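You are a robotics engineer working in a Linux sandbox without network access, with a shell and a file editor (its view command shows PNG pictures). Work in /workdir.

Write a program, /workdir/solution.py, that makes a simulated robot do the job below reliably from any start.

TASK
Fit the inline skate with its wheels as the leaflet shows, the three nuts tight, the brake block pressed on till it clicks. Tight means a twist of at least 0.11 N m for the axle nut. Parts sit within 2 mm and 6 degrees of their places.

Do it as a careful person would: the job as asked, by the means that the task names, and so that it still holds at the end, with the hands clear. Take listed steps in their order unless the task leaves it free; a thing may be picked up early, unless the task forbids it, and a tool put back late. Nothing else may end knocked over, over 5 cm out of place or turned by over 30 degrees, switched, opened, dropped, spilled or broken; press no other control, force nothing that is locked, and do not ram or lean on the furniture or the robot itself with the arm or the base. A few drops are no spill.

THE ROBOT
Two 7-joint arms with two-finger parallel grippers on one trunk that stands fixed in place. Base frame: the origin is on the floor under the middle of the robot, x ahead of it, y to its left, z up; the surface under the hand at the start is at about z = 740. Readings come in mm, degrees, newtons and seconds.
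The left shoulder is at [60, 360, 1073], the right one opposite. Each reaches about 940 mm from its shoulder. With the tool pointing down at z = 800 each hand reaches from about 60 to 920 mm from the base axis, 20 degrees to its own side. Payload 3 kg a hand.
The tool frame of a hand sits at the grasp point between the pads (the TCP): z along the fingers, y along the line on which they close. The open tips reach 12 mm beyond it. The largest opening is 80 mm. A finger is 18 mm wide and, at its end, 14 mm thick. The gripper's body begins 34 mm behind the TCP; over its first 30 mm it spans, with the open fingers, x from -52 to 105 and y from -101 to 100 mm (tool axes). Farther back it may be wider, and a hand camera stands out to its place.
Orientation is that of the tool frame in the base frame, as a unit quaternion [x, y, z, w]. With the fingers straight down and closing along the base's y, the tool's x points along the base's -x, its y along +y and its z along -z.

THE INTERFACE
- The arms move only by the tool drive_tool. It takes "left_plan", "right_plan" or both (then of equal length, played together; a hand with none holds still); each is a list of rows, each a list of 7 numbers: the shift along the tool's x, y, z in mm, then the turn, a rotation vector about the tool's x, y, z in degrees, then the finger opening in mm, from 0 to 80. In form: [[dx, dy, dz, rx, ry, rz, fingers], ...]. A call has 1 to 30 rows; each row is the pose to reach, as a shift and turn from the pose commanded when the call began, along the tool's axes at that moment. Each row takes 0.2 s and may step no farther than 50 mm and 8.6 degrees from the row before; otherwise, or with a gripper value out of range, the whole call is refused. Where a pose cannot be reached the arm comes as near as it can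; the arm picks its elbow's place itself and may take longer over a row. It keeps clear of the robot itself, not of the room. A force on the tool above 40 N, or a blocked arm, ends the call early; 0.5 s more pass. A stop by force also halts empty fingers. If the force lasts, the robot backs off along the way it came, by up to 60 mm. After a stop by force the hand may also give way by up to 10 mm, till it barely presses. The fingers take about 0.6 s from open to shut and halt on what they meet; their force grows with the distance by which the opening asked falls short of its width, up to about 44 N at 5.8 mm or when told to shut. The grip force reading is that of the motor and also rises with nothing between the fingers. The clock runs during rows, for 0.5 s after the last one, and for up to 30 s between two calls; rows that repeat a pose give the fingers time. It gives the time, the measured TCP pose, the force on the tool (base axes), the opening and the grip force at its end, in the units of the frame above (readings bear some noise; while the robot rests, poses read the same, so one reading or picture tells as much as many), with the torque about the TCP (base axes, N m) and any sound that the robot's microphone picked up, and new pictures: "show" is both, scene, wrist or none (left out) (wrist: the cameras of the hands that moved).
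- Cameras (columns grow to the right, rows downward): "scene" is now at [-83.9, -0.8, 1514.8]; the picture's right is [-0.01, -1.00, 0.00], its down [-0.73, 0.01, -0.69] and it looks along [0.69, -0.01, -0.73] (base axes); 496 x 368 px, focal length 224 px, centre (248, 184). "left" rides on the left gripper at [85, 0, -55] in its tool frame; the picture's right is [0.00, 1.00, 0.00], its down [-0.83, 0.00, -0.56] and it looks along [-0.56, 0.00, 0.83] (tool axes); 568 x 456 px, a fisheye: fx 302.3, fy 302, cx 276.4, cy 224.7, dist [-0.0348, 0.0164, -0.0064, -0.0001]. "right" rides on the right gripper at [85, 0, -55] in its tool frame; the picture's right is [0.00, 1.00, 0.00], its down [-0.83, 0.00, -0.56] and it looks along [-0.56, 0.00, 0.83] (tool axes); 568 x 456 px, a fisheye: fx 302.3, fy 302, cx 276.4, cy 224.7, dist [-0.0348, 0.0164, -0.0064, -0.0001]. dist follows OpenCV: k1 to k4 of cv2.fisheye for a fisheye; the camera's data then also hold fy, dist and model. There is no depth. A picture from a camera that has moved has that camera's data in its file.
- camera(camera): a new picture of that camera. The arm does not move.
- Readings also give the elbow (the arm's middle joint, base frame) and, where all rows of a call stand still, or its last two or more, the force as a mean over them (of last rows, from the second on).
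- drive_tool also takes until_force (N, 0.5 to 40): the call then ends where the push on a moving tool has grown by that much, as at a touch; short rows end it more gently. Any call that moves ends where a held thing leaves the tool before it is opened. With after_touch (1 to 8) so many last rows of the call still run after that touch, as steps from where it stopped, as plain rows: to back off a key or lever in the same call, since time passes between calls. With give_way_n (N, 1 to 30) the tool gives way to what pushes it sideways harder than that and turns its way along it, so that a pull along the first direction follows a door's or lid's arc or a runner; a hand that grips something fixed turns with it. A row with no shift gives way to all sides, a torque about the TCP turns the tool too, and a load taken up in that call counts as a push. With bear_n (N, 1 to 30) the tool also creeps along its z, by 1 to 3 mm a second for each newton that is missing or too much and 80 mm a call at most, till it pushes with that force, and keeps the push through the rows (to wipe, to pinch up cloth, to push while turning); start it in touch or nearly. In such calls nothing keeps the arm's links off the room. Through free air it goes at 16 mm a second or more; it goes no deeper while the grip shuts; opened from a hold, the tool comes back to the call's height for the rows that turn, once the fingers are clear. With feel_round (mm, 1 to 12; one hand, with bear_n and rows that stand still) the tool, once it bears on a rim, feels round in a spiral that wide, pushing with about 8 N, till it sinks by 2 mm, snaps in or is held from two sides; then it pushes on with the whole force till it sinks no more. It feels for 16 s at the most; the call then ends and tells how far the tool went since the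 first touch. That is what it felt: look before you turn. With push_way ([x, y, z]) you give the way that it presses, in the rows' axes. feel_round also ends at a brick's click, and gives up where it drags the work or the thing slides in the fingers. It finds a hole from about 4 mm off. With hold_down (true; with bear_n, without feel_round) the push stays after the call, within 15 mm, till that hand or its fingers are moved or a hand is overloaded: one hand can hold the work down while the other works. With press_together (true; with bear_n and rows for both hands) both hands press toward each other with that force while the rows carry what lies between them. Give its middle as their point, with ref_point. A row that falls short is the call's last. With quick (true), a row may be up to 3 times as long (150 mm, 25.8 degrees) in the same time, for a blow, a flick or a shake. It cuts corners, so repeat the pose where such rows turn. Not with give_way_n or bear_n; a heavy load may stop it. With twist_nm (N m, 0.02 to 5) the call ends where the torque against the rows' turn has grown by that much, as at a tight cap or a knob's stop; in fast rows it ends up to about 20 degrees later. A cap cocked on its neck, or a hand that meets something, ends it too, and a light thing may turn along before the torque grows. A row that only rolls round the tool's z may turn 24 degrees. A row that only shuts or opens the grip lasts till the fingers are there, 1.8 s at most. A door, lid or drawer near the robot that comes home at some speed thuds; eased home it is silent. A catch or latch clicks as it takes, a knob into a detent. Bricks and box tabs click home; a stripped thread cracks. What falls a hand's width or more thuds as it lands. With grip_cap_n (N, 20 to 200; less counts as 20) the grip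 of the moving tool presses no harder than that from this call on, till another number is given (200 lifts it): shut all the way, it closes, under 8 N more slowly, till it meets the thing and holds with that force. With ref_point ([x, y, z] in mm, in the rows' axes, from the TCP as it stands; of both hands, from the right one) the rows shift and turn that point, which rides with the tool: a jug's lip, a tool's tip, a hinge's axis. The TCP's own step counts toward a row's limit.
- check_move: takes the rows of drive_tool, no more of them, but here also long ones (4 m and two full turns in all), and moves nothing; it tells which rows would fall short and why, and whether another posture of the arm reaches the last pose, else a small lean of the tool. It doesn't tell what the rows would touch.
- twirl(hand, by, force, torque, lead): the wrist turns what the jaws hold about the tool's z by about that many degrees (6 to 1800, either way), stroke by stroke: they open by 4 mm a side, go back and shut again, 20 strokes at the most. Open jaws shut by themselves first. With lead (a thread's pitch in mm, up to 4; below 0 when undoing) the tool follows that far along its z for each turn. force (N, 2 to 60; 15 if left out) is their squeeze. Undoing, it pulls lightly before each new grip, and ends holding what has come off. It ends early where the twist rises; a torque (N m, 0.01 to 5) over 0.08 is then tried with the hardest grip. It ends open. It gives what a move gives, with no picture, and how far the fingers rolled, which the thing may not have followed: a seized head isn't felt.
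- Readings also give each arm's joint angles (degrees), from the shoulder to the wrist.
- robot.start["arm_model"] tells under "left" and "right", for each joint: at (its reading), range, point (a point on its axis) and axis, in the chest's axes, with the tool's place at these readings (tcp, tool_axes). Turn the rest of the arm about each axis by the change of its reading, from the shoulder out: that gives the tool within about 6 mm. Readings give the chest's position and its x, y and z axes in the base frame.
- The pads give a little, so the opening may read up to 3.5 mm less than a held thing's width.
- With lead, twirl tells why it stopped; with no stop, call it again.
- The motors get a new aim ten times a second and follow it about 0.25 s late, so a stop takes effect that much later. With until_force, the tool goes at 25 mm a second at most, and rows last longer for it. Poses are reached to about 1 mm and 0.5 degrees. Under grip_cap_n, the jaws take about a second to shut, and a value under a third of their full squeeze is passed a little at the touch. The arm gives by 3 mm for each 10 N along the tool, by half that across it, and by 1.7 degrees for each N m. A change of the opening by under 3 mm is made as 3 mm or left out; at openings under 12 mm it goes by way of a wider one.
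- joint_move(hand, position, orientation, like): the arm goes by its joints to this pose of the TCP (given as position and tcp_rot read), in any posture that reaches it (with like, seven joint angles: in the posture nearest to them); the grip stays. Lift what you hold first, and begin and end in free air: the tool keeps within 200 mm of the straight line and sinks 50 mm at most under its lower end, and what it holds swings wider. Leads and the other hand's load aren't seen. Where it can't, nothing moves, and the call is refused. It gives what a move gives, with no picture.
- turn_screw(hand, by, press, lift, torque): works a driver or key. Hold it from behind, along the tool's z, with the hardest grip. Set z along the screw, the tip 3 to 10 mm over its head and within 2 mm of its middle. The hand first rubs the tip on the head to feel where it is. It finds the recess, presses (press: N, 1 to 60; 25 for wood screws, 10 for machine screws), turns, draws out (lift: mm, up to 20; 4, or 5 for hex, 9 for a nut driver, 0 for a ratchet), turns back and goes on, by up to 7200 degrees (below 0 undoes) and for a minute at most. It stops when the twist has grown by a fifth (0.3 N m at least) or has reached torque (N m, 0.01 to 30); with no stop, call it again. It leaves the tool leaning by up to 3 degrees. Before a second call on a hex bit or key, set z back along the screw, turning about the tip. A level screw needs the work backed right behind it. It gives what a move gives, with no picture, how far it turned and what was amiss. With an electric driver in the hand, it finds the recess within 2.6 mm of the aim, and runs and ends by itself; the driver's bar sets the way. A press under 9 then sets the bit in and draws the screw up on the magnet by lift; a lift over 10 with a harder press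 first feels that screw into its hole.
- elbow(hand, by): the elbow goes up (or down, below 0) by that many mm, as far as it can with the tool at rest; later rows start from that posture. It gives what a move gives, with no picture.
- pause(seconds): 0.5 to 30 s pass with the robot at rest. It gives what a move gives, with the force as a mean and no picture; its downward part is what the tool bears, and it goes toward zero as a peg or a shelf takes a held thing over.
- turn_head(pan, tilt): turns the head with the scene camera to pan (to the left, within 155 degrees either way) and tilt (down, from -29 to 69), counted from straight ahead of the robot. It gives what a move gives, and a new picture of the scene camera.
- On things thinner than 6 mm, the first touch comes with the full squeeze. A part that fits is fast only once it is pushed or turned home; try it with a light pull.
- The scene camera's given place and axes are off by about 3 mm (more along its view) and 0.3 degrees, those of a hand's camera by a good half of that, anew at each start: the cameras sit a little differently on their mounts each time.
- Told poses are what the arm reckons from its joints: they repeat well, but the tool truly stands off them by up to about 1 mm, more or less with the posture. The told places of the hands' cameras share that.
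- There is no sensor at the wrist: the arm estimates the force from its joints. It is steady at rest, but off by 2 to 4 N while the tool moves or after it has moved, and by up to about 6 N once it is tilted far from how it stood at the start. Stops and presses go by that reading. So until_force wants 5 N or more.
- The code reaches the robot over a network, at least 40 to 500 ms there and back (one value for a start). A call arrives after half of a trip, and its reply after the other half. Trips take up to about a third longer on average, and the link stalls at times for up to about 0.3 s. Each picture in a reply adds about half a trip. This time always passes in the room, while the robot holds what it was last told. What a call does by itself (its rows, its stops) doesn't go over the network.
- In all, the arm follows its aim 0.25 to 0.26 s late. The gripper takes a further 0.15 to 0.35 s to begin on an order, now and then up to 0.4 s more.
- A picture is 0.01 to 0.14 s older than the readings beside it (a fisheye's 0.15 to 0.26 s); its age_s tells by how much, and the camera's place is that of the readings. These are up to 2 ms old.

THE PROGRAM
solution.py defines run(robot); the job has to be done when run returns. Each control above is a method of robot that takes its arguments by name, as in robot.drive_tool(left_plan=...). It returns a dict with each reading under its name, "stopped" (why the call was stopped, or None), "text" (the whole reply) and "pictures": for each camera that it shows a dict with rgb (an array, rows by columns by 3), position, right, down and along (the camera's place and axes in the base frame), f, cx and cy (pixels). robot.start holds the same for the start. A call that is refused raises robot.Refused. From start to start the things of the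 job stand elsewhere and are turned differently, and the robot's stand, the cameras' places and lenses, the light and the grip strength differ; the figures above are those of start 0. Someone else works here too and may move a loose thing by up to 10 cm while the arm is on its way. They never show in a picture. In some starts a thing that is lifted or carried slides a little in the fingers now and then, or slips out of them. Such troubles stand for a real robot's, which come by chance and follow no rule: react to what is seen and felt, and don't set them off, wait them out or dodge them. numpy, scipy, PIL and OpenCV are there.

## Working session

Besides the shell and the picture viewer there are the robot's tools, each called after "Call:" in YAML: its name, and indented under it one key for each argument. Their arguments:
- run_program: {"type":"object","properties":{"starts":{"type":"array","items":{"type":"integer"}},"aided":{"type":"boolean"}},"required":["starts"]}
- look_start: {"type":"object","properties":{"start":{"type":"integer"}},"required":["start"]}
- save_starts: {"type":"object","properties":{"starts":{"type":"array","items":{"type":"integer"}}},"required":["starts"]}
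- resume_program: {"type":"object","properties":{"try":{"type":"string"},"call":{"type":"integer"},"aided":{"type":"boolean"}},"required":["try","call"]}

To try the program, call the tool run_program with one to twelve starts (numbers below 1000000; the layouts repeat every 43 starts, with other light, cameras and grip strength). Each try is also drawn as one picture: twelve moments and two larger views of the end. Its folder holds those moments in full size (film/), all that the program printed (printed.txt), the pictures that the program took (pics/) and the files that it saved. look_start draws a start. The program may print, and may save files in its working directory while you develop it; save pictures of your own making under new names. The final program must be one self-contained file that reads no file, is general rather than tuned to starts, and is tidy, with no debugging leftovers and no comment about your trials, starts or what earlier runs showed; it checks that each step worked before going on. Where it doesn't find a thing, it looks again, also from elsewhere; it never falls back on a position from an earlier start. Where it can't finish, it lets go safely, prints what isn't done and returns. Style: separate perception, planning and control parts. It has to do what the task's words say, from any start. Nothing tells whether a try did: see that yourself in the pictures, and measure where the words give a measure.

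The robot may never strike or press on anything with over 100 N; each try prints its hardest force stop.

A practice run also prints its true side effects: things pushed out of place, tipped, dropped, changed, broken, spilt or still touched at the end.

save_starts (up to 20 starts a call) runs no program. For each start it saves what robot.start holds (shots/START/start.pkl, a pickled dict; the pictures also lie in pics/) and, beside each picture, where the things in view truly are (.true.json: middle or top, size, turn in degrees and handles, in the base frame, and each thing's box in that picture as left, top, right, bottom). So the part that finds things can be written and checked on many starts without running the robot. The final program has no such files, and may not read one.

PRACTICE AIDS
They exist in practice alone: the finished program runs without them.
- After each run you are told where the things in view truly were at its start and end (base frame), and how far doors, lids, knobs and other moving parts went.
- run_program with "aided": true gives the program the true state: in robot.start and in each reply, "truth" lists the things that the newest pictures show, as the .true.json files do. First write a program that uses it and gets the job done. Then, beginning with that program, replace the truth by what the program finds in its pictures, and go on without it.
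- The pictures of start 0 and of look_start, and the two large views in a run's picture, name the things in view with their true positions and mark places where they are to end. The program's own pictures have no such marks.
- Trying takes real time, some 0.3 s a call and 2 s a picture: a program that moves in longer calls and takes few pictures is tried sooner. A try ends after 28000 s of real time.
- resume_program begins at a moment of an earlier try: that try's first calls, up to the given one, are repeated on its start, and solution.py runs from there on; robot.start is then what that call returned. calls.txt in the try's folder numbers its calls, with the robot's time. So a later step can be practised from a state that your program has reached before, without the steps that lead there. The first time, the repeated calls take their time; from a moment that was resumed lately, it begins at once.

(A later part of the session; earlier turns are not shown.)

```bash
cd /workdir; cat src/h_job.py
```

```text
# ---------------------------------------------------------------------------------------------
# The job
# ---------------------------------------------------------------------------------------------

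PARKING = vec(430.0, 480.0, 1000.0)
KIT_LOOKOUTS = ((560, 220), (620, 80), (660, 300), (480, 380), (480, 20), (700, -100))
SURVEY = ((40, 260, 168, -20), (130, 345, 168, -20), (230, 255, 150, 0), (230, 365, 150, 0))
WIDER_SURVEY = ((50, 80, 168, -20), (20, 400, 168, -20), (150, 190, 175, -10), (150, 440, 175, -10))
PART_VIEWS = ((45, 45, 55), (0, 0, 36), (20, -50, 55), (65, 0, 65))     # from the top of the part
POST_VIEWS = ((20, 38, 45), (20, -38, 45), (50, 0, 50), (-5, 0, 45))    # from the tip of the post
HOPS = [vec()] + [radius * turn('z', way).apply(vec(1.0)) for radius, ways in (
    (1.0, (0, 180, 90, 270)), (1.9, (0, 180, 45, 225, 135, 315, 90, 270))) for way in ways]
SAFE_HEIGHT = TABLE_HEIGHT + 125
POISE = 5.0                 # how far over a part the fingertips wait
SEATED, JAMMED = 1.2, 3.0   # how proud a part may feel if it is home, and if pushing moves it no more


class Unfinished(Exception):
    """The job cannot go on."""


class Job:
    def __init__(self, robot):
        self.arms = {side: Arm(robot, side) for side in SIDES}
        self.site = None
        self.parked = set()
        self.to_fit = {kind: kind.count for kind in (BEARING, SPACER, WHEEL, PLATE, WASHER, NUT, BLOCK)}
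        self.to_do = [(step, axle) for step in (LOWER_BEARING, SPACER_STEP, WHEEL_STEP, UPPER_BEARING)
                      for axle in AXLE_TIPS]
        self.to_do += [(PLATE_STEP, 'middle axle')]
        self.to_do += [(step, axle) for step in (WASHER_STEP, NUT_STEP) for axle in AXLE_TIPS]
        self.to_do += [(BLOCK_STEP, 'brake stud')]

    def work(self):
        try:
            self.set_up()
        except (Interrupted, Unfinished) as trouble:
            self.recover(trouble)
            self.set_up()
        posts = {post.name: post for post in self.site.axles + [self.site.stud]}
        while self.to_do:
            step, name = self.to_do[0]
            self.fit(step, posts[name])
            self.to_do.pop(0)

    def wind_up(self):
        """Puts down what is still held, and takes both hands clear."""
        for arm in self.arms.values():
            try:
                if arm.load:
                    self.set_down(arm, 0.0, arm.side)
                self.park(arm)
            except (Interrupted, Unfinished) as trouble:
                print(f'The {arm.side} hand could not withdraw: {trouble}')

    # Getting about

    def travel(self, arm, goal, opening=None):
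        """Takes a hand to a pose; an empty one sets its opening once it has risen."""
        self.parked.discard(arm.side)
        if self.site is None:
            arm.move(goal)
            return
        points = hand_points(max(arm.opening, opening or 0.0), arm.load)
        first, *rest = plan_route(self.site, arm.aim, goal, points)
        if opening is not None and first.position[2] > arm.aim.position[2] + 1 and rest:
            arm.move(first)
        arm.move(first, *rest, opening=opening)

    def park(self, arm):
        if arm.side not in self.parked:
            self.travel(arm, Pose(PARKING * vec(1, SIDES[arm.side], 1), facing_down()), WIDEST)
            self.parked.add(arm.side)

    def use(self, side):
        """The arm of a side, once the other one is out of its way."""
        for other in self.arms.values():
            if other.side != side:
                self.park(other)
        return self.arms[side]

    def view_from(self, arm, tool, opening=None):
        self.travel(arm, tool, opening)
        return arm.look()

    # Finding the kit and its parts

    def set_up(self):
        left = self.use('left')
        for x, y in KIT_LOOKOUTS:
            kit = find_kit(self.view_from(left, Pose(vec(x, y, TABLE_HEIGHT + 210), facing_down(0, -25))))
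            if kit:
                break
        else:
            raise Unfinished('the board with the bearings is nowhere to be seen')
        self.site = Site(kit)
        rings = [place for kind, place in PEGGED if kind is BEARING]
        self.site = Site(self.calibrate_arm(left, BEARING.shape, rings, kit))
        right = self.use('right')
        self.survey(right, [self.survey_pose('right', spot) for spot in SURVEY], (WHEEL, NUT, BLOCK))
        plate = self.examine(right, self.site.of_kind(PLATE)[0], facing_down(kit.yaw), WIDEST)
        if plate is None:
            self.search(PLATE, right, kit.position)
        for plate in self.site.of_kind(PLATE):
            self.calibrate_arm(right, Shape(((HOLE_RADIUS, 0),)), HOLES, plate.pose)
        for kind in (WHEEL, NUT, BLOCK):
            if len(self.site.of_kind(kind)) < kind.count:
                self.search(kind, right)

    def feel_board(self, arm):
        """The height of the board, as this arm feels it at a free place."""
        spot = plan_free_spot(self.site, arm.side)
        self.travel(arm, spot.shifted(20 * UP), 20.0)
        touched = arm.lower(30.0)
        height = arm.height - TIP
        arm.rise(30.0)
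        if not touched or abs(height - self.site.kit.position[2]) > 7:
            raise Unfinished('the board is not where it was seen')
        return height

    def calibrate_arm(self, arm, shape, marks, frame):
        """Finds how an arm's camera sits, from a pattern on the board. Returns the pattern's frame."""
        board = self.feel_board(arm)
        over_board = frame.position[2] - self.site.kit.position[2]
        rests = (0.0, PLATE.height / 2, PLATE_REST[2])
        frame = frame.raised_to(board + min(rests, key=lambda rest: abs(rest - over_board)))
        middle, views = at_height(frame.to_world(np.mean(marks, axis=0)), board), []
        for yaws, height in (((-55, 0, 55, 110), 72), ((80, 25, -30), 95)):
            for yaw in self.site.kit.yaw + np.array(yaws):
                tool = Pose(middle + turn('z', yaw).apply(vec(25, 0, height)), facing_down(yaw))
                views.append(self.view_from(arm, plan_viewpoint(self.site, arm.side, tool, hand_points(WIDEST)), WIDEST))
            result = calibrate(views, shape, marks, frame)
            if result:
                arm.mount = result[0]
                return result[1]
        raise Unfinished(f'the {arm.side} camera could not be calibrated')

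    def survey_pose(self, side, spot):
        x, y, z, pitch = spot
        return Pose(self.site.kit.to_world(vec(x, SIDES[side] * y, z)), facing_down(self.site.kit.yaw, pitch))

    def survey(self, arm, tools, kinds):
        """Looks from some poses, and notes the parts of these kinds that are not known yet."""
        site = self.site
        views = [self.view_from(arm, plan_viewpoint(site, arm.side, tool, hand_points(WIDEST)), WIDEST) for tool in tools]
        for kind in kinds:
            site.things += detect(views, kind, site, self.to_fit[kind] - len(site.of_kind(kind)))

    def search(self, kind, arm, near=None):
        """Looks for missing parts: first near a place, then over both halves of the board."""
        rounds = []
        if near is not None:
            kit = self.site.kit
            tools = [Pose(at_height(near, kit.position[2]) + kit.rotation.apply(offset), facing_down(kit.yaw, -15))
                     for offset in ((-10, 0, 150), (50, 55, 150), (50, -55, 150))]
            rounds.append((max(SIDES, key=lambda side: (
                min(0.0, *(reach_to_spare(side, tool) for tool in tools)), side == arm.side)), tools))
        for side in sorted(SIDES, key=lambda side: side != arm.side):
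            rounds += [(side, [self.survey_pose(side, spot) for spot in spots]) for spots in (SURVEY, WIDER_SURVEY)]
        for side, tools in rounds:
            if len(self.site.of_kind(kind)) >= self.to_fit[kind]:
                return
            self.survey(self.use(side), tools, (kind,))

    def examine(self, arm, thing, rotation, opening):
        """Looks closely at a thing, and corrects what is known of it. Returns it, or None if it is gone."""
        site, kind, views = self.site, thing.kind, []
        top = thing.pose.position + UP * kind.height / 2
        for tool in plan_views(site, arm.side, top, rotation, PART_VIEWS, hand_points(opening)):
            views.append(self.view_from(arm, tool, opening))
            if len(views) >= 2:
                fit = recognise(views[-3:], kind, thing.pose, 8.0, 2.5)
                if fit.support > CLEAR_SUPPORT or fit.support < 0.25:
                    break
        site.things.remove(thing)
        if fit.support < FAINT_SUPPORT:
            return None
        site.things.append(Thing(kind, fit.pose))
        return site.things[-1]

    # Handling parts

    def fetch(self, kind, fitter):
        """Gets a part upright into the fitter's hand, by way of the board where need be."""
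        site, chosen = self.site, None
        for _ in range(12):
            if not site.of_kind(kind):
                self.search(kind, self.arms[fitter])
            options = [(plan_grasp(site, thing, fitter), thing) for thing in site.of_kind(kind)]
            grasp, thing = min((option for option in options if option[0]),
                               key=lambda option: (option[1] is not chosen, option[0].cost), default=(None, None))
            if grasp is None:
                raise Unfinished(f'no {kind.name} is to be found within reach')
            arm = self.use(grasp.side)
            try:
                chosen = self.examine(arm, thing, grasp.viewing, grasp.opening)
                if chosen is None:
                    self.search(kind, arm, thing.pose.position)
                    continue
                grasp = plan_grasp(site, chosen, fitter)
                if grasp and grasp.side == arm.side and self.pick(arm, chosen, grasp):
                    if grasp.exact:
                        return
                    chosen = self.set_down(arm, grasp.release, fitter)
            except Interrupted as trouble:
                self.recover(trouble, fitter)
                self.search(kind, arm, arm.tool.position)
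        raise Unfinished(f'no {kind.name} could be picked up')

    def pick(self, arm, thing, grasp):
        """Takes a thing up. Tells whether the hand holds it."""
        kind = thing.kind
        top = thing.pose.to_world(body_points(kind))[:, 2].max()
        approach = top + 8 - grasp.tool.to_world(finger_points(grasp.opening))[:, 2].min()
        hover = grasp.tool.shifted(approach * UP)
        self.travel(arm, hover, grasp.opening)
        arm.settle(hover)
        if grasp.from_floor:
            arm.lower(approach + 3)
        else:
            arm.lower(0.0, approach)
        if arm.height < grasp.tool.position[2] + 2.5:
            arm.set_fingers(0.0)
            if 0.78 * kind.width < arm.width < kind.width + 2:
                self.site.things.remove(thing)
                held = arm.tool.relative(thing.pose)
                held = held if kind.length else Pose(held.position * vec(1, 0, 1), held.rotation)
                arm.load = Load(kind, held, arm.width)
                arm.move(*(arm.aim.shifted(height * UP) for height in (6, 12, 20, 40)))
                self.check_load(arm, [arm.look()])
                return True
            arm.set_fingers(grasp.opening)
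        self.site.failed_grasps.append(grasp.tool)
        arm.rise(approach + 15)
        return False

    @staticmethod
    def check_load(arm, views):
        """Corrects what is known of how the part sits in the hand."""
        load = arm.load
        views = [view.carried_to(arm.tool) for view in views]
        slack = 1.0 if load.kind.length else 0.0
        for reach, rise in ((2.5, slack), (10.0, 2.0)):
            fit = locate(views, load.kind.shape, arm.load_pose, reach, rise, slack, slack)
            if fit.support > FAINT_SUPPORT:
                arm.load = Load(load.kind, arm.tool.relative(fit.pose), arm.width)
                return

    def set_down(self, arm, pitch, fitter):
        """Puts the held part on a free place of the board. Returns it as a thing that lies there."""
        kind = arm.load.kind
        tool = plan_set_down(self.site, arm.side, arm.tool, arm.load, pitch, fitter)
        if tool is None:
            raise Unfinished(f'there is no room to put the {kind.name} down')
        self.travel(arm, tool.shifted(8 * UP))
        arm.lower(14.0)
        pose = arm.load_pose
        arm.release(8.0)
        arm.rise(kind.height + 20)
        self.site.things.append(Thing(kind, come_to_rest(self.site, kind, pose)))
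        return self.site.things[-1]

    def recover(self, trouble, fitter=None):
        """Gets the hands clear and empty after something went wrong."""
        print(f'Trying again, as {trouble}')
        for arm in self.arms.values():
            if arm.height < SAFE_HEIGHT:
                if arm.load is None and arm.opening < arm.width - 2:
                    arm.set_fingers(min(arm.width + 8, WIDEST))
                arm.rise(SAFE_HEIGHT - arm.height)
            if arm.load:
                self.set_down(arm, 0.0, fitter)

    # Fitting parts

    def fit(self, step, post):
        """Does one step of the leaflet on one post, and checks it."""
        fitter = choose_fitter(self.site, step.kind, post)
        arm, height = self.arms[fitter], None
        for _ in range(6):
            try:
                if height is None:
                    self.fetch(step.kind, fitter)
                    height = self.thread(arm, step, post)
                if height is None:
                    self.set_down(arm, 0.0, fitter)
                    continue
                if step is NUT_STEP:
                    self.screw_down(arm, post, height)
                elif step.prod is not None or height - step.seat > SEATED:
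                    self.push_home(arm, step, post, height)
                break
            except Interrupted as trouble:
                let_go_at = None if arm.load else arm.tool.position
                self.recover(trouble, fitter)
                height = None if let_go_at is None else self.find_on_post(self.use(fitter), step, post)
                if height is None:
                    self.search(step.kind, arm, let_go_at)
        else:
            raise Unfinished(f'the {step.name} does not go onto the {post.name}')
        self.to_fit[step.kind] -= 1
        for each in self.site.axles if step is PLATE_STEP else [post]:
            each.done.append(step)

    def sight_post(self, arm, post):
        """Measures where a post stands now. Returns the views."""
        views, points = [], hand_points(arm.opening, arm.load)
        tools = list(plan_views(self.site, arm.side, post.tip.position, facing_down(self.site.kit.yaw), POST_VIEWS, points))
        tools[:2] = sorted(tools[:2], key=lambda tool: apart(tool.position, arm.tool.position))
        for tool in tools:
            views.append(self.view_from(arm, tool))
            if len(views) >= 2 and measure_post(views, post, 4.0 * (len(views) - 1)) > 0.42:
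                return views
        if measure_post(views, post, 25.0) > 0.3:
            return views
        raise Unfinished(f'the {post.name} is not to be seen')

    def line_up_plate(self, arm):
        """Measures all three axles from beside them. Returns where the plate goes and the tool's rotation."""
        site, rotation = self.site, arm.aim.rotation
        middle, toe, heel = site.axles
        towards = np.sign(site.kit.rotation.inv().apply(rotation.apply(vec(1.0)))[1])
        points = hand_points(0.0, arm.load)
        views = [self.view_from(arm, plan_viewpoint(site, arm.side, Pose(
            middle.tip.position + site.kit.rotation.apply(vec(-45, -towards * y, 45)), rotation), points))
            for y in (-5, 50, 105)]
        for axle in site.axles:
            near = sorted(views, key=lambda view: apart(view.camera.position, axle.tip.position))
            if measure_post(near[:2], axle, 4.0) < 0.3:
                raise Unfinished(f'the {axle.name} is not to be seen')
        self.check_load(arm, views)
        line = heel.tip.position - toe.tip.position
        askew = (np.degrees(np.arctan2(-line[0], line[1])) - arm.aim.compose(arm.load.pose).yaw + 90) % 180 - 90
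        centre = np.mean([axle.tip.position for axle in site.axles], axis=0)
        return Pose(centre, middle.tip.rotation), turn('z', askew) * arm.aim.rotation

    def thread(self, arm, step, post):
        """Puts the held part over a post and lets go. Returns its height there, or None if it is still held."""
        for hops in (HOPS[:1], HOPS):
            if step is PLATE_STEP:
                tip, rotation = self.line_up_plate(arm)
            else:
                views = self.sight_post(arm, post)
                if abs(arm.width - arm.load.width) > 0.35 or len(hops) > 1:
                    self.check_load(arm, views)
                tip, rotation = post.tip, facing_down(self.site.kit.yaw)
            for hop in hops:
                if self.try_on(arm, step, tip.shifted(hop), rotation):
                    height = post.height_of(arm.load_pose.position)
                    arm.release()
                    return height
        return None

    @staticmethod
    def try_on(arm, step, tip, rotation):
        """Lowers the held part over a tip. Tells whether it went on; if not, it is lifted clear again."""
        half = step.kind.height / 2

        def sunk():
            return tip.position[2] - arm.load_pose.position[2] + half

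        above = Pose(tip.to_world((half + 3) * UP) - rotation.apply(arm.load.pose.position), rotation)
        arm.settle(above)
        arm.lower(8.0, max(half - step.seat - 3.0, 0.0), tip.axis)
        if step.press and (sunk() > 1.5 or step is BLOCK_STEP) and sunk() < half - step.seat - 0.7:
            arm.bear(step.press, lambda: sunk() > half - step.seat - 0.7)
        if sunk() >= step.caught:
            return True
        arm.rise(sunk() + 3, step=4.0)
        return False

    def find_on_post(self, arm, step, post):
        """The height at which a part that was let fall sits on its post, or None if it does not."""
        views = [self.view_from(arm, tool, 40.0) for tool in plan_views(
            self.site, arm.side, post.tip.position, facing_down(self.site.kit.yaw), POST_VIEWS[:3], hand_points(40.0))]
        highest = step.kind.height / 2 - 1
        guess = Pose(post.point_at((step.seat + highest) / 2), post.tip.rotation)
        fit = locate(views, step.kind.shape, guess, 1.5, (highest - step.seat) / 2, 3.0)
        return post.height_of(fit.pose.position) if fit.support > 0.45 else None

    def poise(self, arm, step, post, height, opening):
        """Brings the fingertips just over a part that sits at about this height on its post."""
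        above = Pose(post.point_at(height + step.kind.height / 2 + TIP + POISE), facing_down(self.site.kit.yaw))
        if arm.height < above.position[2] - 1:
            arm.rise(above.position[2] - arm.height)
        arm.move(above.raised_to(arm.aim.position[2]), above, opening=opening)
        arm.settle(above, 0.7)

    def push_home(self, arm, step, post, height):
        """Pushes a part down onto its seat with the fingertips."""
        arm.heard.clear()
        for attempt in range(4):
            self.poise(arm, step, post, height, 12.0 if step.prod is None else step.prod)
            arm.prod(POISE + max(height - step.seat, 0.0), post.tip.axis)
            proud = post.proud(step, arm.height)
            sank, height = height - step.seat - proud, step.seat + proud
            arm.rise(POISE)
            if arm.heard if step is BLOCK_STEP else proud < (JAMMED if attempt and sank < 0.4 else SEATED):
                return
        if proud > JAMMED:
            raise Unfinished(f'the {step.name} on the {post.name} stands {proud:.1f} mm proud')

    def screw_down(self, arm, post, height):
        """Turns a nut down its thread until it is tight."""
        opening = NUT.width + 7
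        around = Pose(post.point_at(height) + NUT.grip * UP, facing_down(self.site.kit.yaw))
        arm.move(around.raised_to(arm.aim.position[2]), opening=opening)
        arm.settle(around)
        middle = arm.middle_heading()
        free_turns = min((height - NUT_STEP.seat - 0.5) / THREAD_PITCH, THREAD_TURNS)
        for _ in range(int(free_turns * 360 / STROKE)):
            arm.stroke(middle, opening)
            if arm.width < NUT.width - 4:
                raise Interrupted(f'the nut is no longer on the {post.name}')
        arm.set_fingers(opening)
        for _ in range(6):
            arm.settle(Pose(at_height(around.position, arm.height), facing_down(middle)))
            if arm.twirl(480):
                break
        else:
            raise Unfinished(f'the nut on the {post.name} does not tighten')
        self.poise(arm, NUT_STEP, post, NUT_STEP.seat + 2, 0.0)
        arm.lower(POISE + 6)
        proud = post.proud(NUT_STEP, arm.height)
        arm.rise(10.0)
        if proud > JAMMED:
            raise Unfinished(f'the nut on the {post.name} has jammed {proud:.1f} mm above its seat')


def run(robot):
    job = Job(robot)
    try:
        job.work()
    except (Unfinished, Interrupted, robot.Refused) as trouble:
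        print(f'Stopped, as {trouble}.')
    job.wind_up()
    if job.to_do:
        print('Not done: ' + ', '.join(f'{step.name} on the {post}' for step, post in job.to_do) + '.')
    else:
        print('The skate is fitted.')
```

```bash
cd /workdir; cat src/c_view.py src/d_cal.py src/e_detect.py
```

```text
# ---------------------------------------------------------------------------------------------
# Perception
# ---------------------------------------------------------------------------------------------

EDGE_FLOOR = 2.0            # grey levels a pixel: weaker gradients count as grain
RUN_PIXELS = 7.0            # the length of one run of an outline
CLEAR_SUPPORT, FAINT_SUPPORT = 0.55, 0.36
LEVEL = 4.0                 # a part that leans by less counts as level
SEARCH_AREA = (-100, 420, -520, 520)


class View:
    """One picture of a hand's camera, with the pose and the opening that the hand had."""

    def __init__(self, picture, tool, opening, mount):
        self.picture, self.tool, self.opening = picture, tool, opening
        self.camera = tool.compose(mount)
        self.focal = np.array([picture['f'], picture['fy']])
        self.centre = np.array([picture['cx'], picture['cy']])
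        self.rgb = picture['rgb'].astype(np.float32)

    def remounted(self, mount):
        """The same picture, for a camera that sits on the hand as given."""
        view = copy(self)
        view.camera = self.tool.compose(mount)
        return view

    def carried_to(self, tool):
        """The same picture, as it would show a held part with the hand at another pose."""
        view = copy(self)
        view.tool, view.camera = tool, tool.compose(self.tool.relative(self.camera))
        return view

    def project(self, points):
        local = self.camera.to_local(points)
        across = np.maximum(np.hypot(local[..., 0], local[..., 1]), 1e-9)
        angle = np.arctan2(across, local[..., 2])
        k1, k2, k3, k4 = self.picture['dist']
        square = angle * angle
        radius = angle * (1 + square * (k1 + square * (k2 + square * (k3 + square * k4))))
        return self.centre + self.focal * local[..., :2] * (radius / across)[..., None]

    @staticmethod
    def sample(image, pixels):
        """The values of an image at pixel places of any array shape."""
        flat = pixels.reshape(-1, 2).astype(np.float32)
        count = len(flat)
        padded = np.pad(flat, ((0, -count % 1024 + 1024), (0, 0))).reshape(-1, 1024, 2)
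        values = cv2.remap(image, padded, None, cv2.INTER_LINEAR)
        return values.reshape(padded.shape[0] * 1024, -1)[:count].reshape(
            pixels.shape[:-1] + image.shape[2:])

    def sees(self, points):
        """Which points fall in the picture, clear of the hand itself."""
        return self.sample(self.open_sight, self.project(points)) > 0.99

    @cached_property
    def open_sight(self):
        rows, columns = self.rgb.shape[:2]
        mask = np.zeros((rows, columns), np.uint8)
        cv2.circle(mask, tuple(int(v) for v in self.centre), LENS_RADIUS, 1, -1)
        palm = PALM_ROW - PALM_BEND * (np.arange(columns) - self.centre[0]) ** 2
        mask[np.arange(rows)[:, None] > palm] = mask[:3] = mask[:, :3] = mask[:, -3:] = 0
        for side in (-1, 1):
            corners = [self.project(self.tool.to_world(
                [(x, side * (self.opening / 2 + y), z) for x in (-half, half) for y in span]))
                for z, half, span in FINGER_SECTIONS]
            for lower, upper in zip(corners, corners[1:]):
                hull = cv2.convexHull(np.vstack([lower, upper]).round().astype(np.int32))
                cv2.fillConvexPoly(mask, hull, 0)
        return cv2.erode(mask, np.ones((3, 3), np.uint8)).astype(np.float32)

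    @cached_property
    def slopes(self):
        """The gradients of brightness and of two colour differences, by their local strength."""
        red, green, blue = cv2.split(cv2.GaussianBlur(self.rgb, (0, 0), 0.7))
        channels = cv2.merge([(red + 2 * green + blue) / 4, 1.5 * (red - green), green - blue])
        along_u = cv2.Sobel(channels, cv2.CV_32F, 1, 0) / 8
        along_v = cv2.Sobel(channels, cv2.CV_32F, 0, 1) / 8
        energy = cv2.GaussianBlur((along_u ** 2 + along_v ** 2).sum(axis=2), (0, 0), 3.0)
        scale = 1 / np.sqrt(energy + EDGE_FLOOR ** 2)[..., None]
        return along_u * scale, along_v * scale

    @cached_property
    def tints(self):
        """Redness, yellowness and brightness of each pixel, as logarithms against the bare board."""
        smooth = cv2.GaussianBlur(self.rgb, (0, 0), 0.7)
        red, green, blue = np.log(smooth + 6).transpose(2, 0, 1)
        tints = np.dstack([red - green, green - blue, green])
        exposed = (smooth[..., 0] < 247) | (smooth[..., 1] < 175)
        wood = exposed & (self.open_sight > 0) & (np.abs(tints - WOOD_TINT) < WOOD_SPREAD).all(axis=2)
        reference = np.median(tints[wood], axis=0) if wood.sum() > 2000 else WOOD_TINT
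        return np.where(exposed[..., None], tints - reference, 0.0).astype(np.float32)

    def colour_match(self, kind):
        return kind.colour(*self.tints.transpose(2, 0, 1)).astype(np.float32)

    def edge_strength(self, pixels, normals):
        """How strongly runs of pixels (last but one axis) lie on an edge with these normals."""
        along_u, along_v = (self.sample(slope, pixels) for slope in self.slopes)
        across = along_u * normals[..., :1] + along_v * normals[..., 1:]
        return np.linalg.norm(across.mean(axis=-2), axis=-1)


def hidden_by_drums(points, eye, drums):
    """Which points are hidden from the eye by the drums of a shape, all in the shape's frame."""
    way = eye - points
    rise = np.where(np.abs(way[..., 2]) < 1e-6, 1e-6, way[..., 2])
    nearest = -(points[..., :2] * way[..., :2]).sum(-1) / ((way[..., :2] ** 2).sum(-1) + 1e-9)
    hidden = np.zeros(points.shape[:-1], bool)
    for radius, bottom, top in drums:
        ends = np.sort([(z - points[..., 2]) / rise for z in (bottom + 0.1, top - 0.1)], axis=0)
        first, last = np.maximum(ends[0], 0.0), np.minimum(ends[1], 1.0)
        closest = points + way * np.clip(nearest, first, np.maximum(first, last))[..., None]
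        hidden |= (first < last) & (np.hypot(closest[..., 0], closest[..., 1]) < radius - 0.1)
    return hidden


def outline(shape, eye, run):
    """The edges of a shape that show from the eye, cut into runs of four points."""
    bearing = np.arctan2(eye[1], eye[0])
    curves = []
    for radius, z, *offset in shape.rings:
        count = 4 * int(np.clip(2 * np.pi * radius / run, 8, 40))
        angle = bearing + (np.arange(count) + 0.5) * 2 * np.pi / count
        ring = np.column_stack([radius * np.cos(angle), radius * np.sin(angle), np.full(count, z)])
        curves.append(ring + vec(*offset))
    lines = list(shape.lines)
    for radius, bottom, top in shape.drums:
        if top - bottom > 3 and np.hypot(*eye[:2]) > 2 * radius:
            for side in (-1, 1):
                angle = bearing + side * np.arccos(radius / np.hypot(*eye[:2]))
                foot = radius * vec(np.cos(angle), np.sin(angle))
                lines.append((foot + UP * (bottom + 0.5), foot + UP * (top - 0.5)))
    for start, end in np.array(lines, float):
        way = (end - start) / np.linalg.norm(end - start)
        seen = np.linalg.norm(np.cross(end - start, eye - start)) / np.linalg.norm(eye - start)
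        count = 4 * int(np.clip(round(seen / run), 1, 24))
        curves.append(np.linspace(start + 0.2 * way, end - 0.2 * way, count))
    runs = np.vstack(curves).reshape(-1, 4, 3)
    return runs[~hidden_by_drums(runs, eye, shape.drums + shape.covers).any(axis=1)]


class Trace:
    """The outline that a shape would have in one view."""

    def __init__(self, view, shape, pose):
        eye = pose.to_local(view.camera.position)
        runs = outline(shape, eye, RUN_PIXELS * np.linalg.norm(eye) / view.focal[0])
        self.view = view
        self.runs = runs[view.sees(pose.to_world(runs)).all(axis=1)]
        tangents = np.gradient(view.project(pose.to_world(self.runs)), axis=1)
        normals = np.stack([-tangents[..., 1], tangents[..., 0]], axis=-1)
        self.normals = normals / (np.linalg.norm(normals, axis=-1, keepdims=True) + 1e-9)

    def pixels(self, pose):
        return self.view.project(pose.to_world(self.runs))

    def scores(self, pose, shifts):
        """The summed edge strength for each shift of the pose."""
        pixels = self.view.project(pose.to_world(self.runs) + shifts[:, None, None])
        return self.view.edge_strength(pixels, self.normals).sum(axis=1)

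    def offsets(self, pose):
        """For each run: how many pixels beside it the nearest edge lies, and how clear that is."""
        steps = np.arange(-2.5, 2.6, 0.5)
        pixels = self.pixels(pose) + steps[:, None, None, None] * self.normals
        profile = self.view.edge_strength(pixels, self.normals)
        before, middle, after = profile[:-2], profile[1:-1], profile[2:]
        peaks = np.where((middle > before) & (middle >= after), middle, 0.0)
        best = np.argmax(peaks * np.exp(-steps[1:-1, None] ** 2 / 6), axis=0), np.arange(len(self.runs))
        bend = np.minimum(before[best] - 2 * middle[best] + after[best], -1e-6)
        between = np.clip((before[best] - after[best]) / (2 * bend), -0.5, 0.5)
        return steps[1:-1][best[0]] + 0.5 * between, np.clip((peaks[best] - 0.25) / 0.5, 0.0, 1.0)


@dataclass(frozen=True)
class Fit:
    """A pose found in pictures."""
    pose: Pose
    support: float = 0.0    # the share of the outline that lies on edges
    runs: int = 0           # how many runs of outline were in sight


def nudged(pose, change):
    """A pose shifted along, and then turned about, the base's axes."""
    return Pose(pose.position + change[:3], Rotation.from_rotvec(change[3:], degrees=True) * pose.rotation)


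def best_shift(views, shape, pose, reach, rise=0.0):
    """The pose within reach sideways and within rise in height whose outline meets most edges."""
    traces = [Trace(view, shape, pose) for view in views]
    step = max(0.5, 1.6 * min(np.linalg.norm(view.camera.position - pose.position) / view.focal[0]
                              for view in views))
    level, upright = (np.arange(-round(span / step), round(span / step) + 1) * step for span in (reach, rise))
    shifts = np.stack(np.meshgrid(level, level, upright), axis=-1).reshape(-1, 3)
    shifts = shifts[np.hypot(shifts[:, 0], shifts[:, 1]) <= reach + step / 2]
    scores = sum(trace.scores(pose, shifts) for trace in traces)
    return pose.shifted(shifts[np.argmax(scores)])


def refine(views, shape, pose, freedom):
    """Draws a shape's outline onto the nearest edges in all views.

    freedom tells how far the pose may well be off: three shifts and three turns.
    """
    freedom = np.maximum(np.array(freedom, float), 1e-6)
    change = np.zeros(6)
    for width in (1.2, 0.8, 0.6, 0.6):
        current = nudged(pose, change)
        traces = [trace for trace in (Trace(view, shape, current) for view in views) if len(trace.runs)]
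        if not traces:
            return Fit(pose)
        offsets, clarity = (np.concatenate(values) for values in zip(*(t.offsets(current) for t in traces)))
        slopes = np.column_stack([np.concatenate([
            ((t.pixels(nudged(pose, change + 0.1 * unit)) - t.pixels(current)) * t.normals).sum(-1).mean(-1)
            for t in traces]) / 0.1 for unit in np.eye(6)])
        step = np.zeros(6)
        for _ in range(4):
            misses = offsets - slopes @ step
            weights = clarity / (1 + (misses / width) ** 2) ** 2
            normal = slopes.T @ (slopes * weights[:, None]) + np.diag(freedom ** -2)
            step = np.linalg.solve(normal, slopes.T @ (weights * offsets) - change / freedom ** 2)
        change += step
    support = np.sum(clarity * np.exp(-(misses / 0.9) ** 2)) / max(len(misses), 12)
    return Fit(nudged(pose, change), float(support), len(misses))


def locate(views, shape, guess, reach, rise=0.0, tilt=0.0, spin=0.0):
    """Finds a shape near a guess of its pose."""
    start = best_shift(views, shape, guess, reach, rise)
    return refine(views, shape, start, (3.0, 3.0, min(rise, 3.0), tilt, tilt, spin))


def calibrate(views, shape, marks, guess):
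    """Finds how the camera sits on the hand, from a level pattern seen with the hand turned various ways.

    The marks are the pattern's places in its own frame, and the guess of that frame must have
    the right height. Returns the camera's mount and the pattern's pose, or None.
    """
    def unpack(values):
        return nudged(CAMERA_MOUNT, values[:6]), nudged(guess, np.insert(values[6:], 3, (0.0, 0.0)))

    def misses(values):
        mount, pattern = unpack(values)
        errors = [view.remounted(mount).project(pattern.to_world(mark)) - pixel
                  for view, mark, pixel in sightings]
        return np.append(np.ravel(errors) / 0.4, values / (3, 3, 3, 0.2, 0.2, 0.2, 9, 9, 0.25, 3))

    values = np.zeros(10)
    for reach in (9.0, 2.5):
        mount, pattern = unpack(values)
        sightings = []
        for view in views:
            mounted = view.remounted(mount)
            for mark in marks:
                place = pattern.to_world(mark)
                if np.linalg.norm(place - mounted.camera.position) < 240:
                    fit = locate([mounted], shape, Pose(place), reach)
                    if fit.support > 0.3:
                        sightings.append((view, mark, mounted.project(fit.pose.position)))
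        if len(sightings) < 7:
            return None
        result = least_squares(misses, values, loss='soft_l1')
        values = result.x
    return unpack(values) if np.median(np.abs(result.fun[:-10])) < 1.5 else None


@dataclass(frozen=True, eq=False)
class Thing:
    """A part that still lies about."""
    kind: Kind
    pose: Pose


def grid(area, cell, z=0.0):
    xs, ys = np.arange(area[0], area[1], cell), np.arange(area[2], area[3], cell)
    return np.stack(np.meshgrid(xs, ys, [z], indexing='ij'), axis=-1)[:, :, 0]


def colour_response(views, kind, points, cell):
    """How much each point of a grid looks like a patch of a kind's colour, and at which turn of the patch."""
    inner, outer = kind.patch
    span = cell * int((outer + 12 + kind.length / 2) / cell)
    offsets = grid((-span, span + 1, -span, span + 1), cell)
    best, turns = np.zeros(points.shape[:2]), np.zeros(points.shape[:2])
    for view in views:
        way = view.camera.position - points
        seen = view.sees(points) & (way[..., 2] > 0.55 * np.linalg.norm(way, axis=-1))
        match = seen * view.sample(view.colour_match(kind), view.project(points))
        for angle in range(-90, 90, 6) if kind.length else (0,):
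            x, y, _ = Pose(vec(), turn('z', angle)).to_local(offsets).transpose(2, 0, 1)
            radius = np.hypot(x, np.maximum(np.abs(y) - kind.length / 2, 0))
            patch, border = (inner <= radius) & (radius <= outer), np.abs(radius - outer - 8) <= 3
            inside, *beside = (cv2.filter2D(match, -1, mask / mask.sum()) for mask in [patch] + [
                border & half for half in (x > 0, x < 0, y > 0, y < 0)])
            response = inside - np.max(beside, axis=0)
            turns = np.where(response > best, angle, turns)
            best = np.maximum(best, response)
    return best, turns


def colour_share(views, kind, pose):
    """How much of a part at this pose has the colour of its kind."""
    points = pose.to_world(np.vstack([circle(np.mean(kind.patch), 0.0, 12) + vec(y=y * kind.length) for y in (-0.3, 0.3)]))
    shares = [view.sample(view.colour_match(kind), view.project(points))[view.sees(points)] for view in views]
    return np.concatenate(shares + [[0.0]]).mean()


def find_kit(view):
    """The kit's frame, from the pattern of the six red bearings in one view, or None."""
    marks = np.array([place for kind, place in PEGGED if kind is BEARING])
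    middle, board, cell = marks.mean(axis=0), TABLE_HEIGHT + BOARD_THICKNESS, 1.5
    points = at_height(view.camera.position, board) + grid((-300, 400, -350, 350), cell, middle[2] + 3.5)
    response, _ = colour_response([view], BEARING, points, cell)
    response = np.minimum(ndimage.maximum_filter(response, 3), 0.5) + 0.2 * response
    best, frame = 0.0, None
    for yaw in range(-40, 41, 2):
        shifts = np.round(turn('z', yaw).apply(marks - middle)[:, :2] / cell).astype(int)
        score = np.mean([np.roll(response, -shift, axis=(0, 1)) for shift in shifts], axis=0)
        if score.max() > best:
            best = score.max()
            found = points[np.unravel_index(score.argmax(), score.shape)]
            frame = Pose(at_height(found - turn('z', yaw).apply(middle), board), turn('z', yaw))
    if frame is None:
        return None
    seen = [locate([view], BEARING.shape, Pose(frame.to_world(mark)), 3.0).support > 0.3 for mark in marks]
    return frame if sum(seen) >= 5 else None


def recognise(views, kind, guess, reach, rise):
    """Finds a part near a guess, whichever way it lies. It has to show in every view."""
    def tried(rotation, slack, limit=np.inf):
        fit = locate(views, kind.shape, Pose(guess.position, rotation), min(reach, limit), rise, slack, slack)
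        if fit.pose.tilt > 90 and not kind.has_top:
            fit = replace(fit, pose=Pose(fit.pose.position, fit.pose.rotation * turn('x', 180)))
        return fit

    def merit(fit):
        leans = LEVEL < fit.pose.tilt < 180 - LEVEL
        return (fit.support - 0.3 - 0.06 * leans) * fit.runs

    fits = [tried(turn('z', guess.yaw) if kind.length else Rotation.identity(), 3.0 if kind.length else 0.0)]
    if kind.has_top:
        fits.append(tried(turn('x', 180), 0.0))
    if not kind.length:
        fits.append(tried(guess.rotation, 8.0))
        if max(fit.support for fit in fits) < CLEAR_SUPPORT and colour_share(views[-1:], kind, guess) > 0.2:
            leans = (15, 30, 90) + ((150,) if kind.has_top else ())
            fits += [tried(turn('z', way) * turn('y', lean), 8.0, 5.0) for lean in leans for way in range(0, 360, 30)]
    best = max(fits, key=merit)
    if best.pose.tilt < LEVEL:
        level = Pose(best.pose.position, turn('z', best.pose.yaw))
        best = refine(views, kind.shape, level, (1, 1, 1, 0, 0, 1.0 if kind.length else 0))
    single = [refine([view], kind.shape, best.pose, (0.5, 0.5, 0.5, 0, 0, 0)) for view in views]
    return best if all(fit.support > 0.2 or fit.runs < 12 for fit in single) else Fit(best.pose)


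def measure_post(views, post, reach):
    """Corrects the place of a post's tip if the views bear it out. Returns their support."""
    fit = locate(views, post.shape(), post.tip, reach, 1.5, 0.3)
    if fit.support > 0.3:
        post.tip = Pose(fit.pose.position, post.tip.rotation)
    return fit.support


def detect(views, kind, site, wanted):
    """Up to so many parts of a kind, not yet known to the site, that the views show."""
    cell = 3.0 if kind.length else 1.5
    places = grid(SEARCH_AREA, cell, kind.height / 2 + 3)
    places[..., 2] += site.floor_under(places)
    response, turns = colour_response(views, kind, site.kit.to_world(places), cell)
    response[~site.may_hold_parts(places)] = 0
    peaks = (response == ndimage.maximum_filter(response, int(1.2 * kind.width / cell))) & (response > 0.2)
    fits = []
    for index in sorted(zip(*np.nonzero(peaks)), key=lambda index: -response[index])[:wanted + 3]:
        guess = site.kit.compose(Pose(places[index] - 3 * UP, turn('z', turns[index])))
        near = sorted((view for view in views if view.sees(guess.position[None])[0]),
                      key=lambda view: apart(view.camera.position, guess.position))[:3]
        if len(near) < 2 or any(apart(guess.position, fit.pose.position) < 0.7 * kind.width for fit in fits):
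            continue
        fit = recognise(near, kind, guess, 7.0, 9.0)
        gap = site.height_over_floor(fit.pose.to_world(body_points(kind)))
        if fit.support > FAINT_SUPPORT and -6 < gap < 14 and colour_share(near, kind, fit.pose) > 0.3:
            fits.append(replace(fit, pose=fit.pose.shifted(-gap * UP)) if gap < 6 else fit)
        if sum(fit.support > CLEAR_SUPPORT for fit in fits) == wanted:
            break
    return [Thing(kind, fit.pose) for fit in sorted(fits, key=lambda fit: -fit.support)[:wanted]]
```

```bash
cd /workdir; ls dev dev/hooks 2>/dev/null; cat dev/build.sh; cat dev/hooks/trace.py 2>/dev/null || cat dev/trace.py; cat dev/sum.sh dev/full.sh dev/sub.py dev/lib.py; ls runs | tail -15
```

```text
dev:
ba0.py
base.py
build.sh
cam.py
clean.py
collect.py
diagA.py
fit0.py
full.sh
g0.py
geo.py
last.sh
lib.py
mounts.pkl
posts.py
stop1.py
sub.py
sum.sh
trace.py
#!/bin/bash
# build.sh [hooks...]: writes solution.py, with dev hooks appended if named
cd /workdir/src; cat a_head.py b_model.py c_view.py d_cal.py e_detect.py f_plan.py g_control.py h_job.py > /workdir/dev/clean.py
cp /workdir/dev/clean.py /workdir/solution.py
for h in "$@"; do cat /workdir/dev/$h.py >> /workdir/solution.py; done
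python3 -m py_compile /workdir/solution.py && wc -l /workdir/solution.py


# ---- development hooks ----
import time as _time, pickle as _pickle, traceback as _tb, functools as _ft
np.set_printoptions(suppress=True, precision=2, linewidth=220)
_S = dict(call=0, t=0.0, views=[], truth=[], t0=_time.time(), job=None)
_LOG = open('log.txt', 'w')
STOP_AT = None
SKIP = None
RESUME = None
def log(*a):
    print(f"[{_S['call']} {_S['t']:.0f}s]", *a, file=_LOG, flush=True)
def _rel(p):
    j = _S['job']
    return (j.site.kit.to_local(p) if j and j.site else np.array(p)).round(1)
def _pp(p): return (p.position.tolist(), p.rotation.as_quat().tolist())
def _up(t): return Pose(np.array(t[0]), Rotation.from_quat(t[1]))
class _Proxy:
    def __init__(s, r): s._r = r; s.start = r.start; s.Refused = r.Refused
    def __getattr__(s, n):
        f = getattr(s._r, n)
        def g(**k):
            rep = f(**k); _S['call'] += 1; _S['t'] = rep.get('t', _S['t'])
            if rep.get('truth'): _S['truth'] = rep['truth']
            if n != 'camera':
                side = k.get('hand') or ('left' if 'left_plan' in k else 'right')
                o = {a: b for a, b in k.items() if not a.endswith('_plan') and a != 'hand'}
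                R = Rotation.from_quat(rep[side + '_tcp_rot'])
                st = (rep['stopped'] or '').replace('the force on the tool changed by as much as was asked', 'TOUCH').replace("; the commanded pose now lies on the row's line, as far along as the tool got", '').replace('stopped in ', '')[:150]
                log('   ', n[:5], side[0], len(k.get(side + '_plan', [])), o or '', np.array(rep[side + '_position']), 'h%.1f' % heading_of(R), 't%.1f' % (180 - Pose(vec(), R).tilt),
                    'w', rep[side + '_grip_width'], 'F', np.array(rep[side + '_ft_force']).round(0), st, rep.get('heard') or '')
            if n == 'twirl':
                if s._r.start.get('truth'):
                    tr = s._r.camera(camera=k['hand']).get('truth') or []; _S['call'] += 1
                    _S['views'].append((_S['call'],) + _S['views'][-1][1:])
                else: tr = []
                p = np.array(rep[k['hand'] + '_position'])
                log('  rolled', rep.get('fingers rolled'), rep.get('strokes'), [(t['centre'], t.get('yaw')) for t in tr if 'nut' in t['name'] and 'centre' in t and apart(t['centre'], p) < 10], rep.get('heard') or '')
            return rep
        return g
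def _wrap(owner, name, show):
    f = owner[name] if isinstance(owner, dict) else getattr(owner, name)
    static = not isinstance(owner, dict) and isinstance(owner.__dict__[name], staticmethod)
    def g(*a, **k):
        t = _time.process_time(); r = f(*a, **k); d = _time.process_time() - t
        try: m = show(r, *a, **k)
        except Exception as e: m = 'show failed %r' % e
        if m is not None: log(name, m, '(%.1fs cpu)' % d if d > 1 else '')
        return r
    if isinstance(owner, dict): owner[name] = g
    else: setattr(owner, name, staticmethod(g) if static else g)
def _err(p):
    c = [t for t in _S['truth'] if 'centre' in t]
    if not c: return ''
    t = min(c, key=lambda t: np.linalg.norm(np.array(t['centre']) - p))
    if np.linalg.norm(np.array(t['centre']) - p) > 15: return ''
    return 'err %s %s tilt %s' % (t['name'], (p - np.array(t['centre'])).round(1), t.get('tilt'))
def _fit(f): return '%s tilt %.1f sup %.2f n %d %s' % (_rel(f.pose.position), f.pose.tilt, f.support, f.runs, _err(f.pose.position))
def _look(r, arm):
    _S['views'].append((_S['call'], arm.side, _pp(r.tool), r.opening, _pp(arm.mount)))
    _pickle.dump(_S['views'], open('views.pkl', 'wb'))
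_wrap(Arm, 'look', _look)
_G = globals()
_wrap(_G, 'find_kit', lambda r, v: r and (r.position, r.yaw))
_wrap(_G, 'calibrate', lambda r, *a: r and ('mount', r[0].position - CAMERA_MOUNT.position, (r[0].rotation * CAMERA_MOUNT.rotation.inv()).as_rotvec(degrees=True), 'pattern', r[1].position, round(r[1].yaw, 2)) or 'FAILED')
_wrap(_G, 'recognise', lambda r, v, k, *a: '%s views %d %s' % (k.name, len(v), _fit(r)))
_wrap(_G, 'detect', lambda r, v, k, s, w: '%s wanted %d: %s' % (k.name, w, [(_rel(t.pose.position).tolist(), round(t.pose.tilt)) for t in r]))
_wrap(_G, 'measure_post', lambda r, v, p, reach: '%s views %d reach %.0f sup %.2f tip %s' % (p.name, len(v), reach, r, _rel(p.tip.position)))
_wrap(_G, 'plan_set_down', lambda r, *a: r and '%s h%.0f t%.0f' % (_rel(r.position), heading_of(r.rotation), 180 - r.tilt))
_wrap(Job, 'check_load', lambda r, arm, v: 'views %d load %s tilt %.1f yaw %.1f w %.1f %s' % (len(v), arm.load.pose.position, arm.load_pose.tilt, arm.load_pose.yaw, arm.load.width, _err(arm.load_pose.position)))
_wrap(Job, 'pick', lambda r, j, arm, th, g: '%s %s ok=%s h%.0f t%.0f open %.0f exact %s rel %.0f cost %.1f' % (th.kind.name, arm.side, r, heading_of(g.tool.rotation), 180 - g.tool.tilt, g.opening, g.exact, g.release, g.cost))
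_wrap(Job, 'try_on', lambda r, arm, step, tip, rot: '%s ok=%s height %.1f (seat %.1f)' % (step.name, r, arm.load_pose.position[2] - tip.position[2], step.seat))
_wrap(Post, 'proud', lambda r, p, step, h: '%s %.1f' % (step.name, r))
_wrap(Job, 'find_on_post', lambda r, *a: str(r))
_wrap(Job, 'feel_board', lambda r, *a: '%.2f' % r)
_loc = locate
def locate(views, shape, guess, reach, *a):
    f = _loc(views, shape, guess, reach, *a)
    import sys
    if sys._getframe(1).f_code.co_name in ('check_load', 'find_on_post'): log('  locate reach', reach, _fit(f), 'moved', (f.pose.position - guess.position).round(1))
    return f
_STEPS = {s.name: s for s in (LOWER_BEARING, SPACER_STEP, WHEEL_STEP, UPPER_BEARING, PLATE_STEP, WASHER_STEP, NUT_STEP, BLOCK_STEP)}
_KINDS = {s.kind.name: s.kind for s in _STEPS.values()}
def _dump(j):
    s = j.site
    return dict(kit=_pp(s.kit), things=[(t.kind.name, _pp(t.pose)) for t in s.things], posts=[(_pp(p.tip), [d.name for d in p.done]) for p in s.axles + [s.stud]],
                arms={k: (_pp(a.mount), _pp(a.aim), a.opening) for k, a in j.arms.items()}, parked=list(j.parked), to_fit={k.name: n for k, n in j.to_fit.items()},
                to_do=[(st.name, p) for st, p in j.to_do], call=_S['call'])
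def _restore(j, d):
    s = j.site = Site(_up(d['kit'])); s.things = [Thing(_KINDS[k], _up(p)) for k, p in d['things']]
    for p, (tip, done) in zip(s.axles + [s.stud], d['posts']): p.tip, p.done = _up(tip), [_STEPS[n] for n in done]
    for k, (m, aim, o) in d['arms'].items(): a = j.arms[k]; a.mount, a.aim, a.opening = _up(m), _up(aim), o
    j.parked = set(d['parked']); j.to_fit = {_KINDS[k]: n for k, n in d['to_fit'].items()}; j.to_do = [(_STEPS[n], p) for n, p in d['to_do']]
    _S['call'] = d['call']
_set_up, _fitstep = Job.set_up, Job.fit
def _set_up2(j):
    _S['job'] = j
    if RESUME: _restore(j, RESUME)
    else: _set_up(j)
    if SKIP: j.to_do = [x for x in j.to_do if not SKIP(*x)]
def _fit2(j, step, post):
    _S.setdefault('states', []).append(_dump(j)); _pickle.dump(_S['states'], open('states.pkl', 'wb'))
    log('=====', step.name, post.name, 'real %.0f min' % ((_time.time() - _S['t0']) / 60))
    if STOP_AT and STOP_AT(step, post): raise Unfinished('the development stop was reached')
    _fitstep(j, step, post)
Job.set_up, Job.fit = _set_up2, _fit2
_run, _print = run, print
def run(robot):
    def p(*a, **k):
        _print(*[str(x)[:160] for x in a], **k)
        if 'file' not in k: log('PRINT', *a)
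    _G['print'] = p
    try: _run(_Proxy(robot))
    except Exception:
        _print(_tb.format_exc()[-1500:]); log(_tb.format_exc())
    _print('calls', _S['call'], 'robot time', _S['t'], 'real min %.1f' % ((_time.time() - _S['t0']) / 60))
#!/bin/bash
# sum.sh run_dir [from] [to]: log without plain drives
awk -v a=${2:-0} -v b=${3:-99999} '{c=substr($1,2)+0} c>=a && c<=b' $1/log.txt | grep -v -E '^\[[0-9]+ [0-9]+s\] +drive' | grep -v '  locate' | sed -e 's/ err [a-z ]*\[/ e[/' -e 's/np.float64//g' | cut -c1-${W:-150}
#!/bin/bash
awk -v a=${2:-0} -v b=${3:-99999} '{c=substr($1,2)+0} c>=a && c<=b' $1/log.txt | sed -e "s/{'until_force': 5.0}/UF/" -e "s/{'bear_n': \([0-9.]*\), 'give_way_n': [0-9.]*}/B\1/" -e 's/     drive//' -e 's/ ([a-z]* hand)//' | cut -c1-${W:-170}
def sub(p,pairs):
    p='/workdir/'+p; s=open(p).read()
    for a,b in pairs:
        if isinstance(a,tuple): a=s[s.index(a[0]):s.index(a[1],s.index(a[0]))] if a[1] else s[s.index(a[0]):]
        assert s.count(a)==1,(p,a[:60],s.count(a))
        s=s.replace(a,b)
    open(p,'w').write(s)
import sys,glob,os,pickle,time; sys.path.insert(0,'/workdir/dev')
import cam
from copy import copy
from functools import cached_property
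from clean import *
np.set_printoptions(suppress=True,precision=2,linewidth=200)
PP={0:(495,10),1:(495,10),2:(545,-140),3:(595,-40),4:(495,-40),5:(595,10),6:(545,10),7:(645,-40),8:(495,-90),9:(495,10),10:(595,-90),15:(545,-40)}
def V(path,mount=None,width=None):
    p=pickle.load(open(path+'.pkl','rb'))
    v=View(p,Pose(np.array(p['tcp']),Rotation.from_quat(p['quat'])),width or p.get('width',80),mount or CAMERA_MOUNT); return v
def draw(view,shape,pose,half=50,s=5,gam=0.7,mask=True):
    c=view.project(pose.position+UP*np.mean([r[1] for r in shape.rings])); o=c-half
    M=np.array([[s,0,-o[0]*s],[0,s,-o[1]*s]],float)
    im=cv2.warpAffine(cam.gam(view.picture['rgb'],gam),M,(2*half*s,2*half*s),flags=cv2.INTER_CUBIC)
    if mask:
        m=cv2.warpAffine(view.open_sight,M,(2*half*s,2*half*s)); e=cv2.morphologyEx((m>.5).astype(np.uint8),cv2.MORPH_GRADIENT,np.ones((2,2),np.uint8)); im[e>0]=(255,0,255)
    t=Trace(view,shape,pose)
    if len(t.runs):
      off,cl=t.offsets(pose)
      for r,a,b in zip(t.pixels(pose),off,cl):
        for q in r[1:3]: cv2.circle(im,tuple(((q-o)*s).round().astype(int).tolist()),1,(0,255,0) if abs(a)<.8 and b>.3 else (0,80,255),-1)
    return im
M={k:Pose(a,Rotation.from_quat(b)) for k,(a,b) in pickle.load(open('/workdir/dev/mounts.pkl','rb')).items()}
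def meanscore(data,sh):
    tot=n=0
    for vs,pose in data:
        for v in vs:
            t=Trace(v,sh,pose)
            if len(t.runs): tot+=t.scores(pose,np.zeros((1,3)))[0]; n+=len(t.runs)
    return tot/max(n,1)
def tune(mk,x,data,freedom,rounds=3,steps=(0.6,0.3,0.15)):
    x=dict(x)
    for st in steps[:rounds]:
        data=[(vs,refine(vs,mk(**x),p,freedom).pose) for vs,p in data]
        for k in x:
            c=[(meanscore(data,mk(**dict(x,**{k:x[k]+st*j}))),j) for j in (-2,-1,0,1,2)]
            x[k]=round(x[k]+st*max(c)[1],2)
    fits=[refine(vs,mk(**x),p,freedom) for vs,p in data]
    print(x,np.array([f.support for f in fits])); return x,fits
import json
from PIL import Image
def _up(t): return Pose(np.array(t[0]), Rotation.from_quat(t[1]))
def run_views(d):
    out={}
    for call,side,tool,opening,mount in pickle.load(open(f'/workdir/runs/{d}/views.pkl','rb')): out[call]=(side,tool,opening,mount)
    return out
def RV(d,call):
    side,tool,opening,mount=run_views(d)[call]
    fs=sorted((x for x in glob.glob(f'/workdir/runs/{d}/pics/*.png') if not os.path.basename(x).startswith('000_')),key=lambda x:int(os.path.basename(x).split('_')[0]))
    f=fs[list(run_views(d)).index(call)]
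    return View(cam.load(f),_up(tool),opening,_up(mount))
def states(d): return pickle.load(open(f'/workdir/runs/{d}/states.pkl','rb'))
STEPS = {s.name: s for s in (LOWER_BEARING, SPACER_STEP, WHEEL_STEP, UPPER_BEARING, PLATE_STEP, WASHER_STEP, NUT_STEP, BLOCK_STEP)}
KINDS = {s.kind.name: s.kind for s in STEPS.values()}
def site_of(st):
    s=Site(_up(st['kit'])); s.things=[Thing(KINDS[k],_up(p)) for k,p in st['things']]
    for p,(tip,done) in zip(s.axles+[s.stud],st['posts']): p.tip,p.done=_up(tip),[STEPS[n] for n in done]
    return s
def V0(path):
    p=pickle.load(open(path+'.pkl','rb')); c=Pose(np.array(p['position']),Rotation.from_matrix(cam.axes(p).T))
    return View(p,c.compose(CAMERA_MOUNT.relative(Pose(vec()))),80,CAMERA_MOUNT)
024_start47
024_start50
024_start53
024_start58
025_start100
025_start101
025_start86
025_start88
025_start89
025_start90
025_start91
025_start93
025_start94
025_start96
026_start100
```

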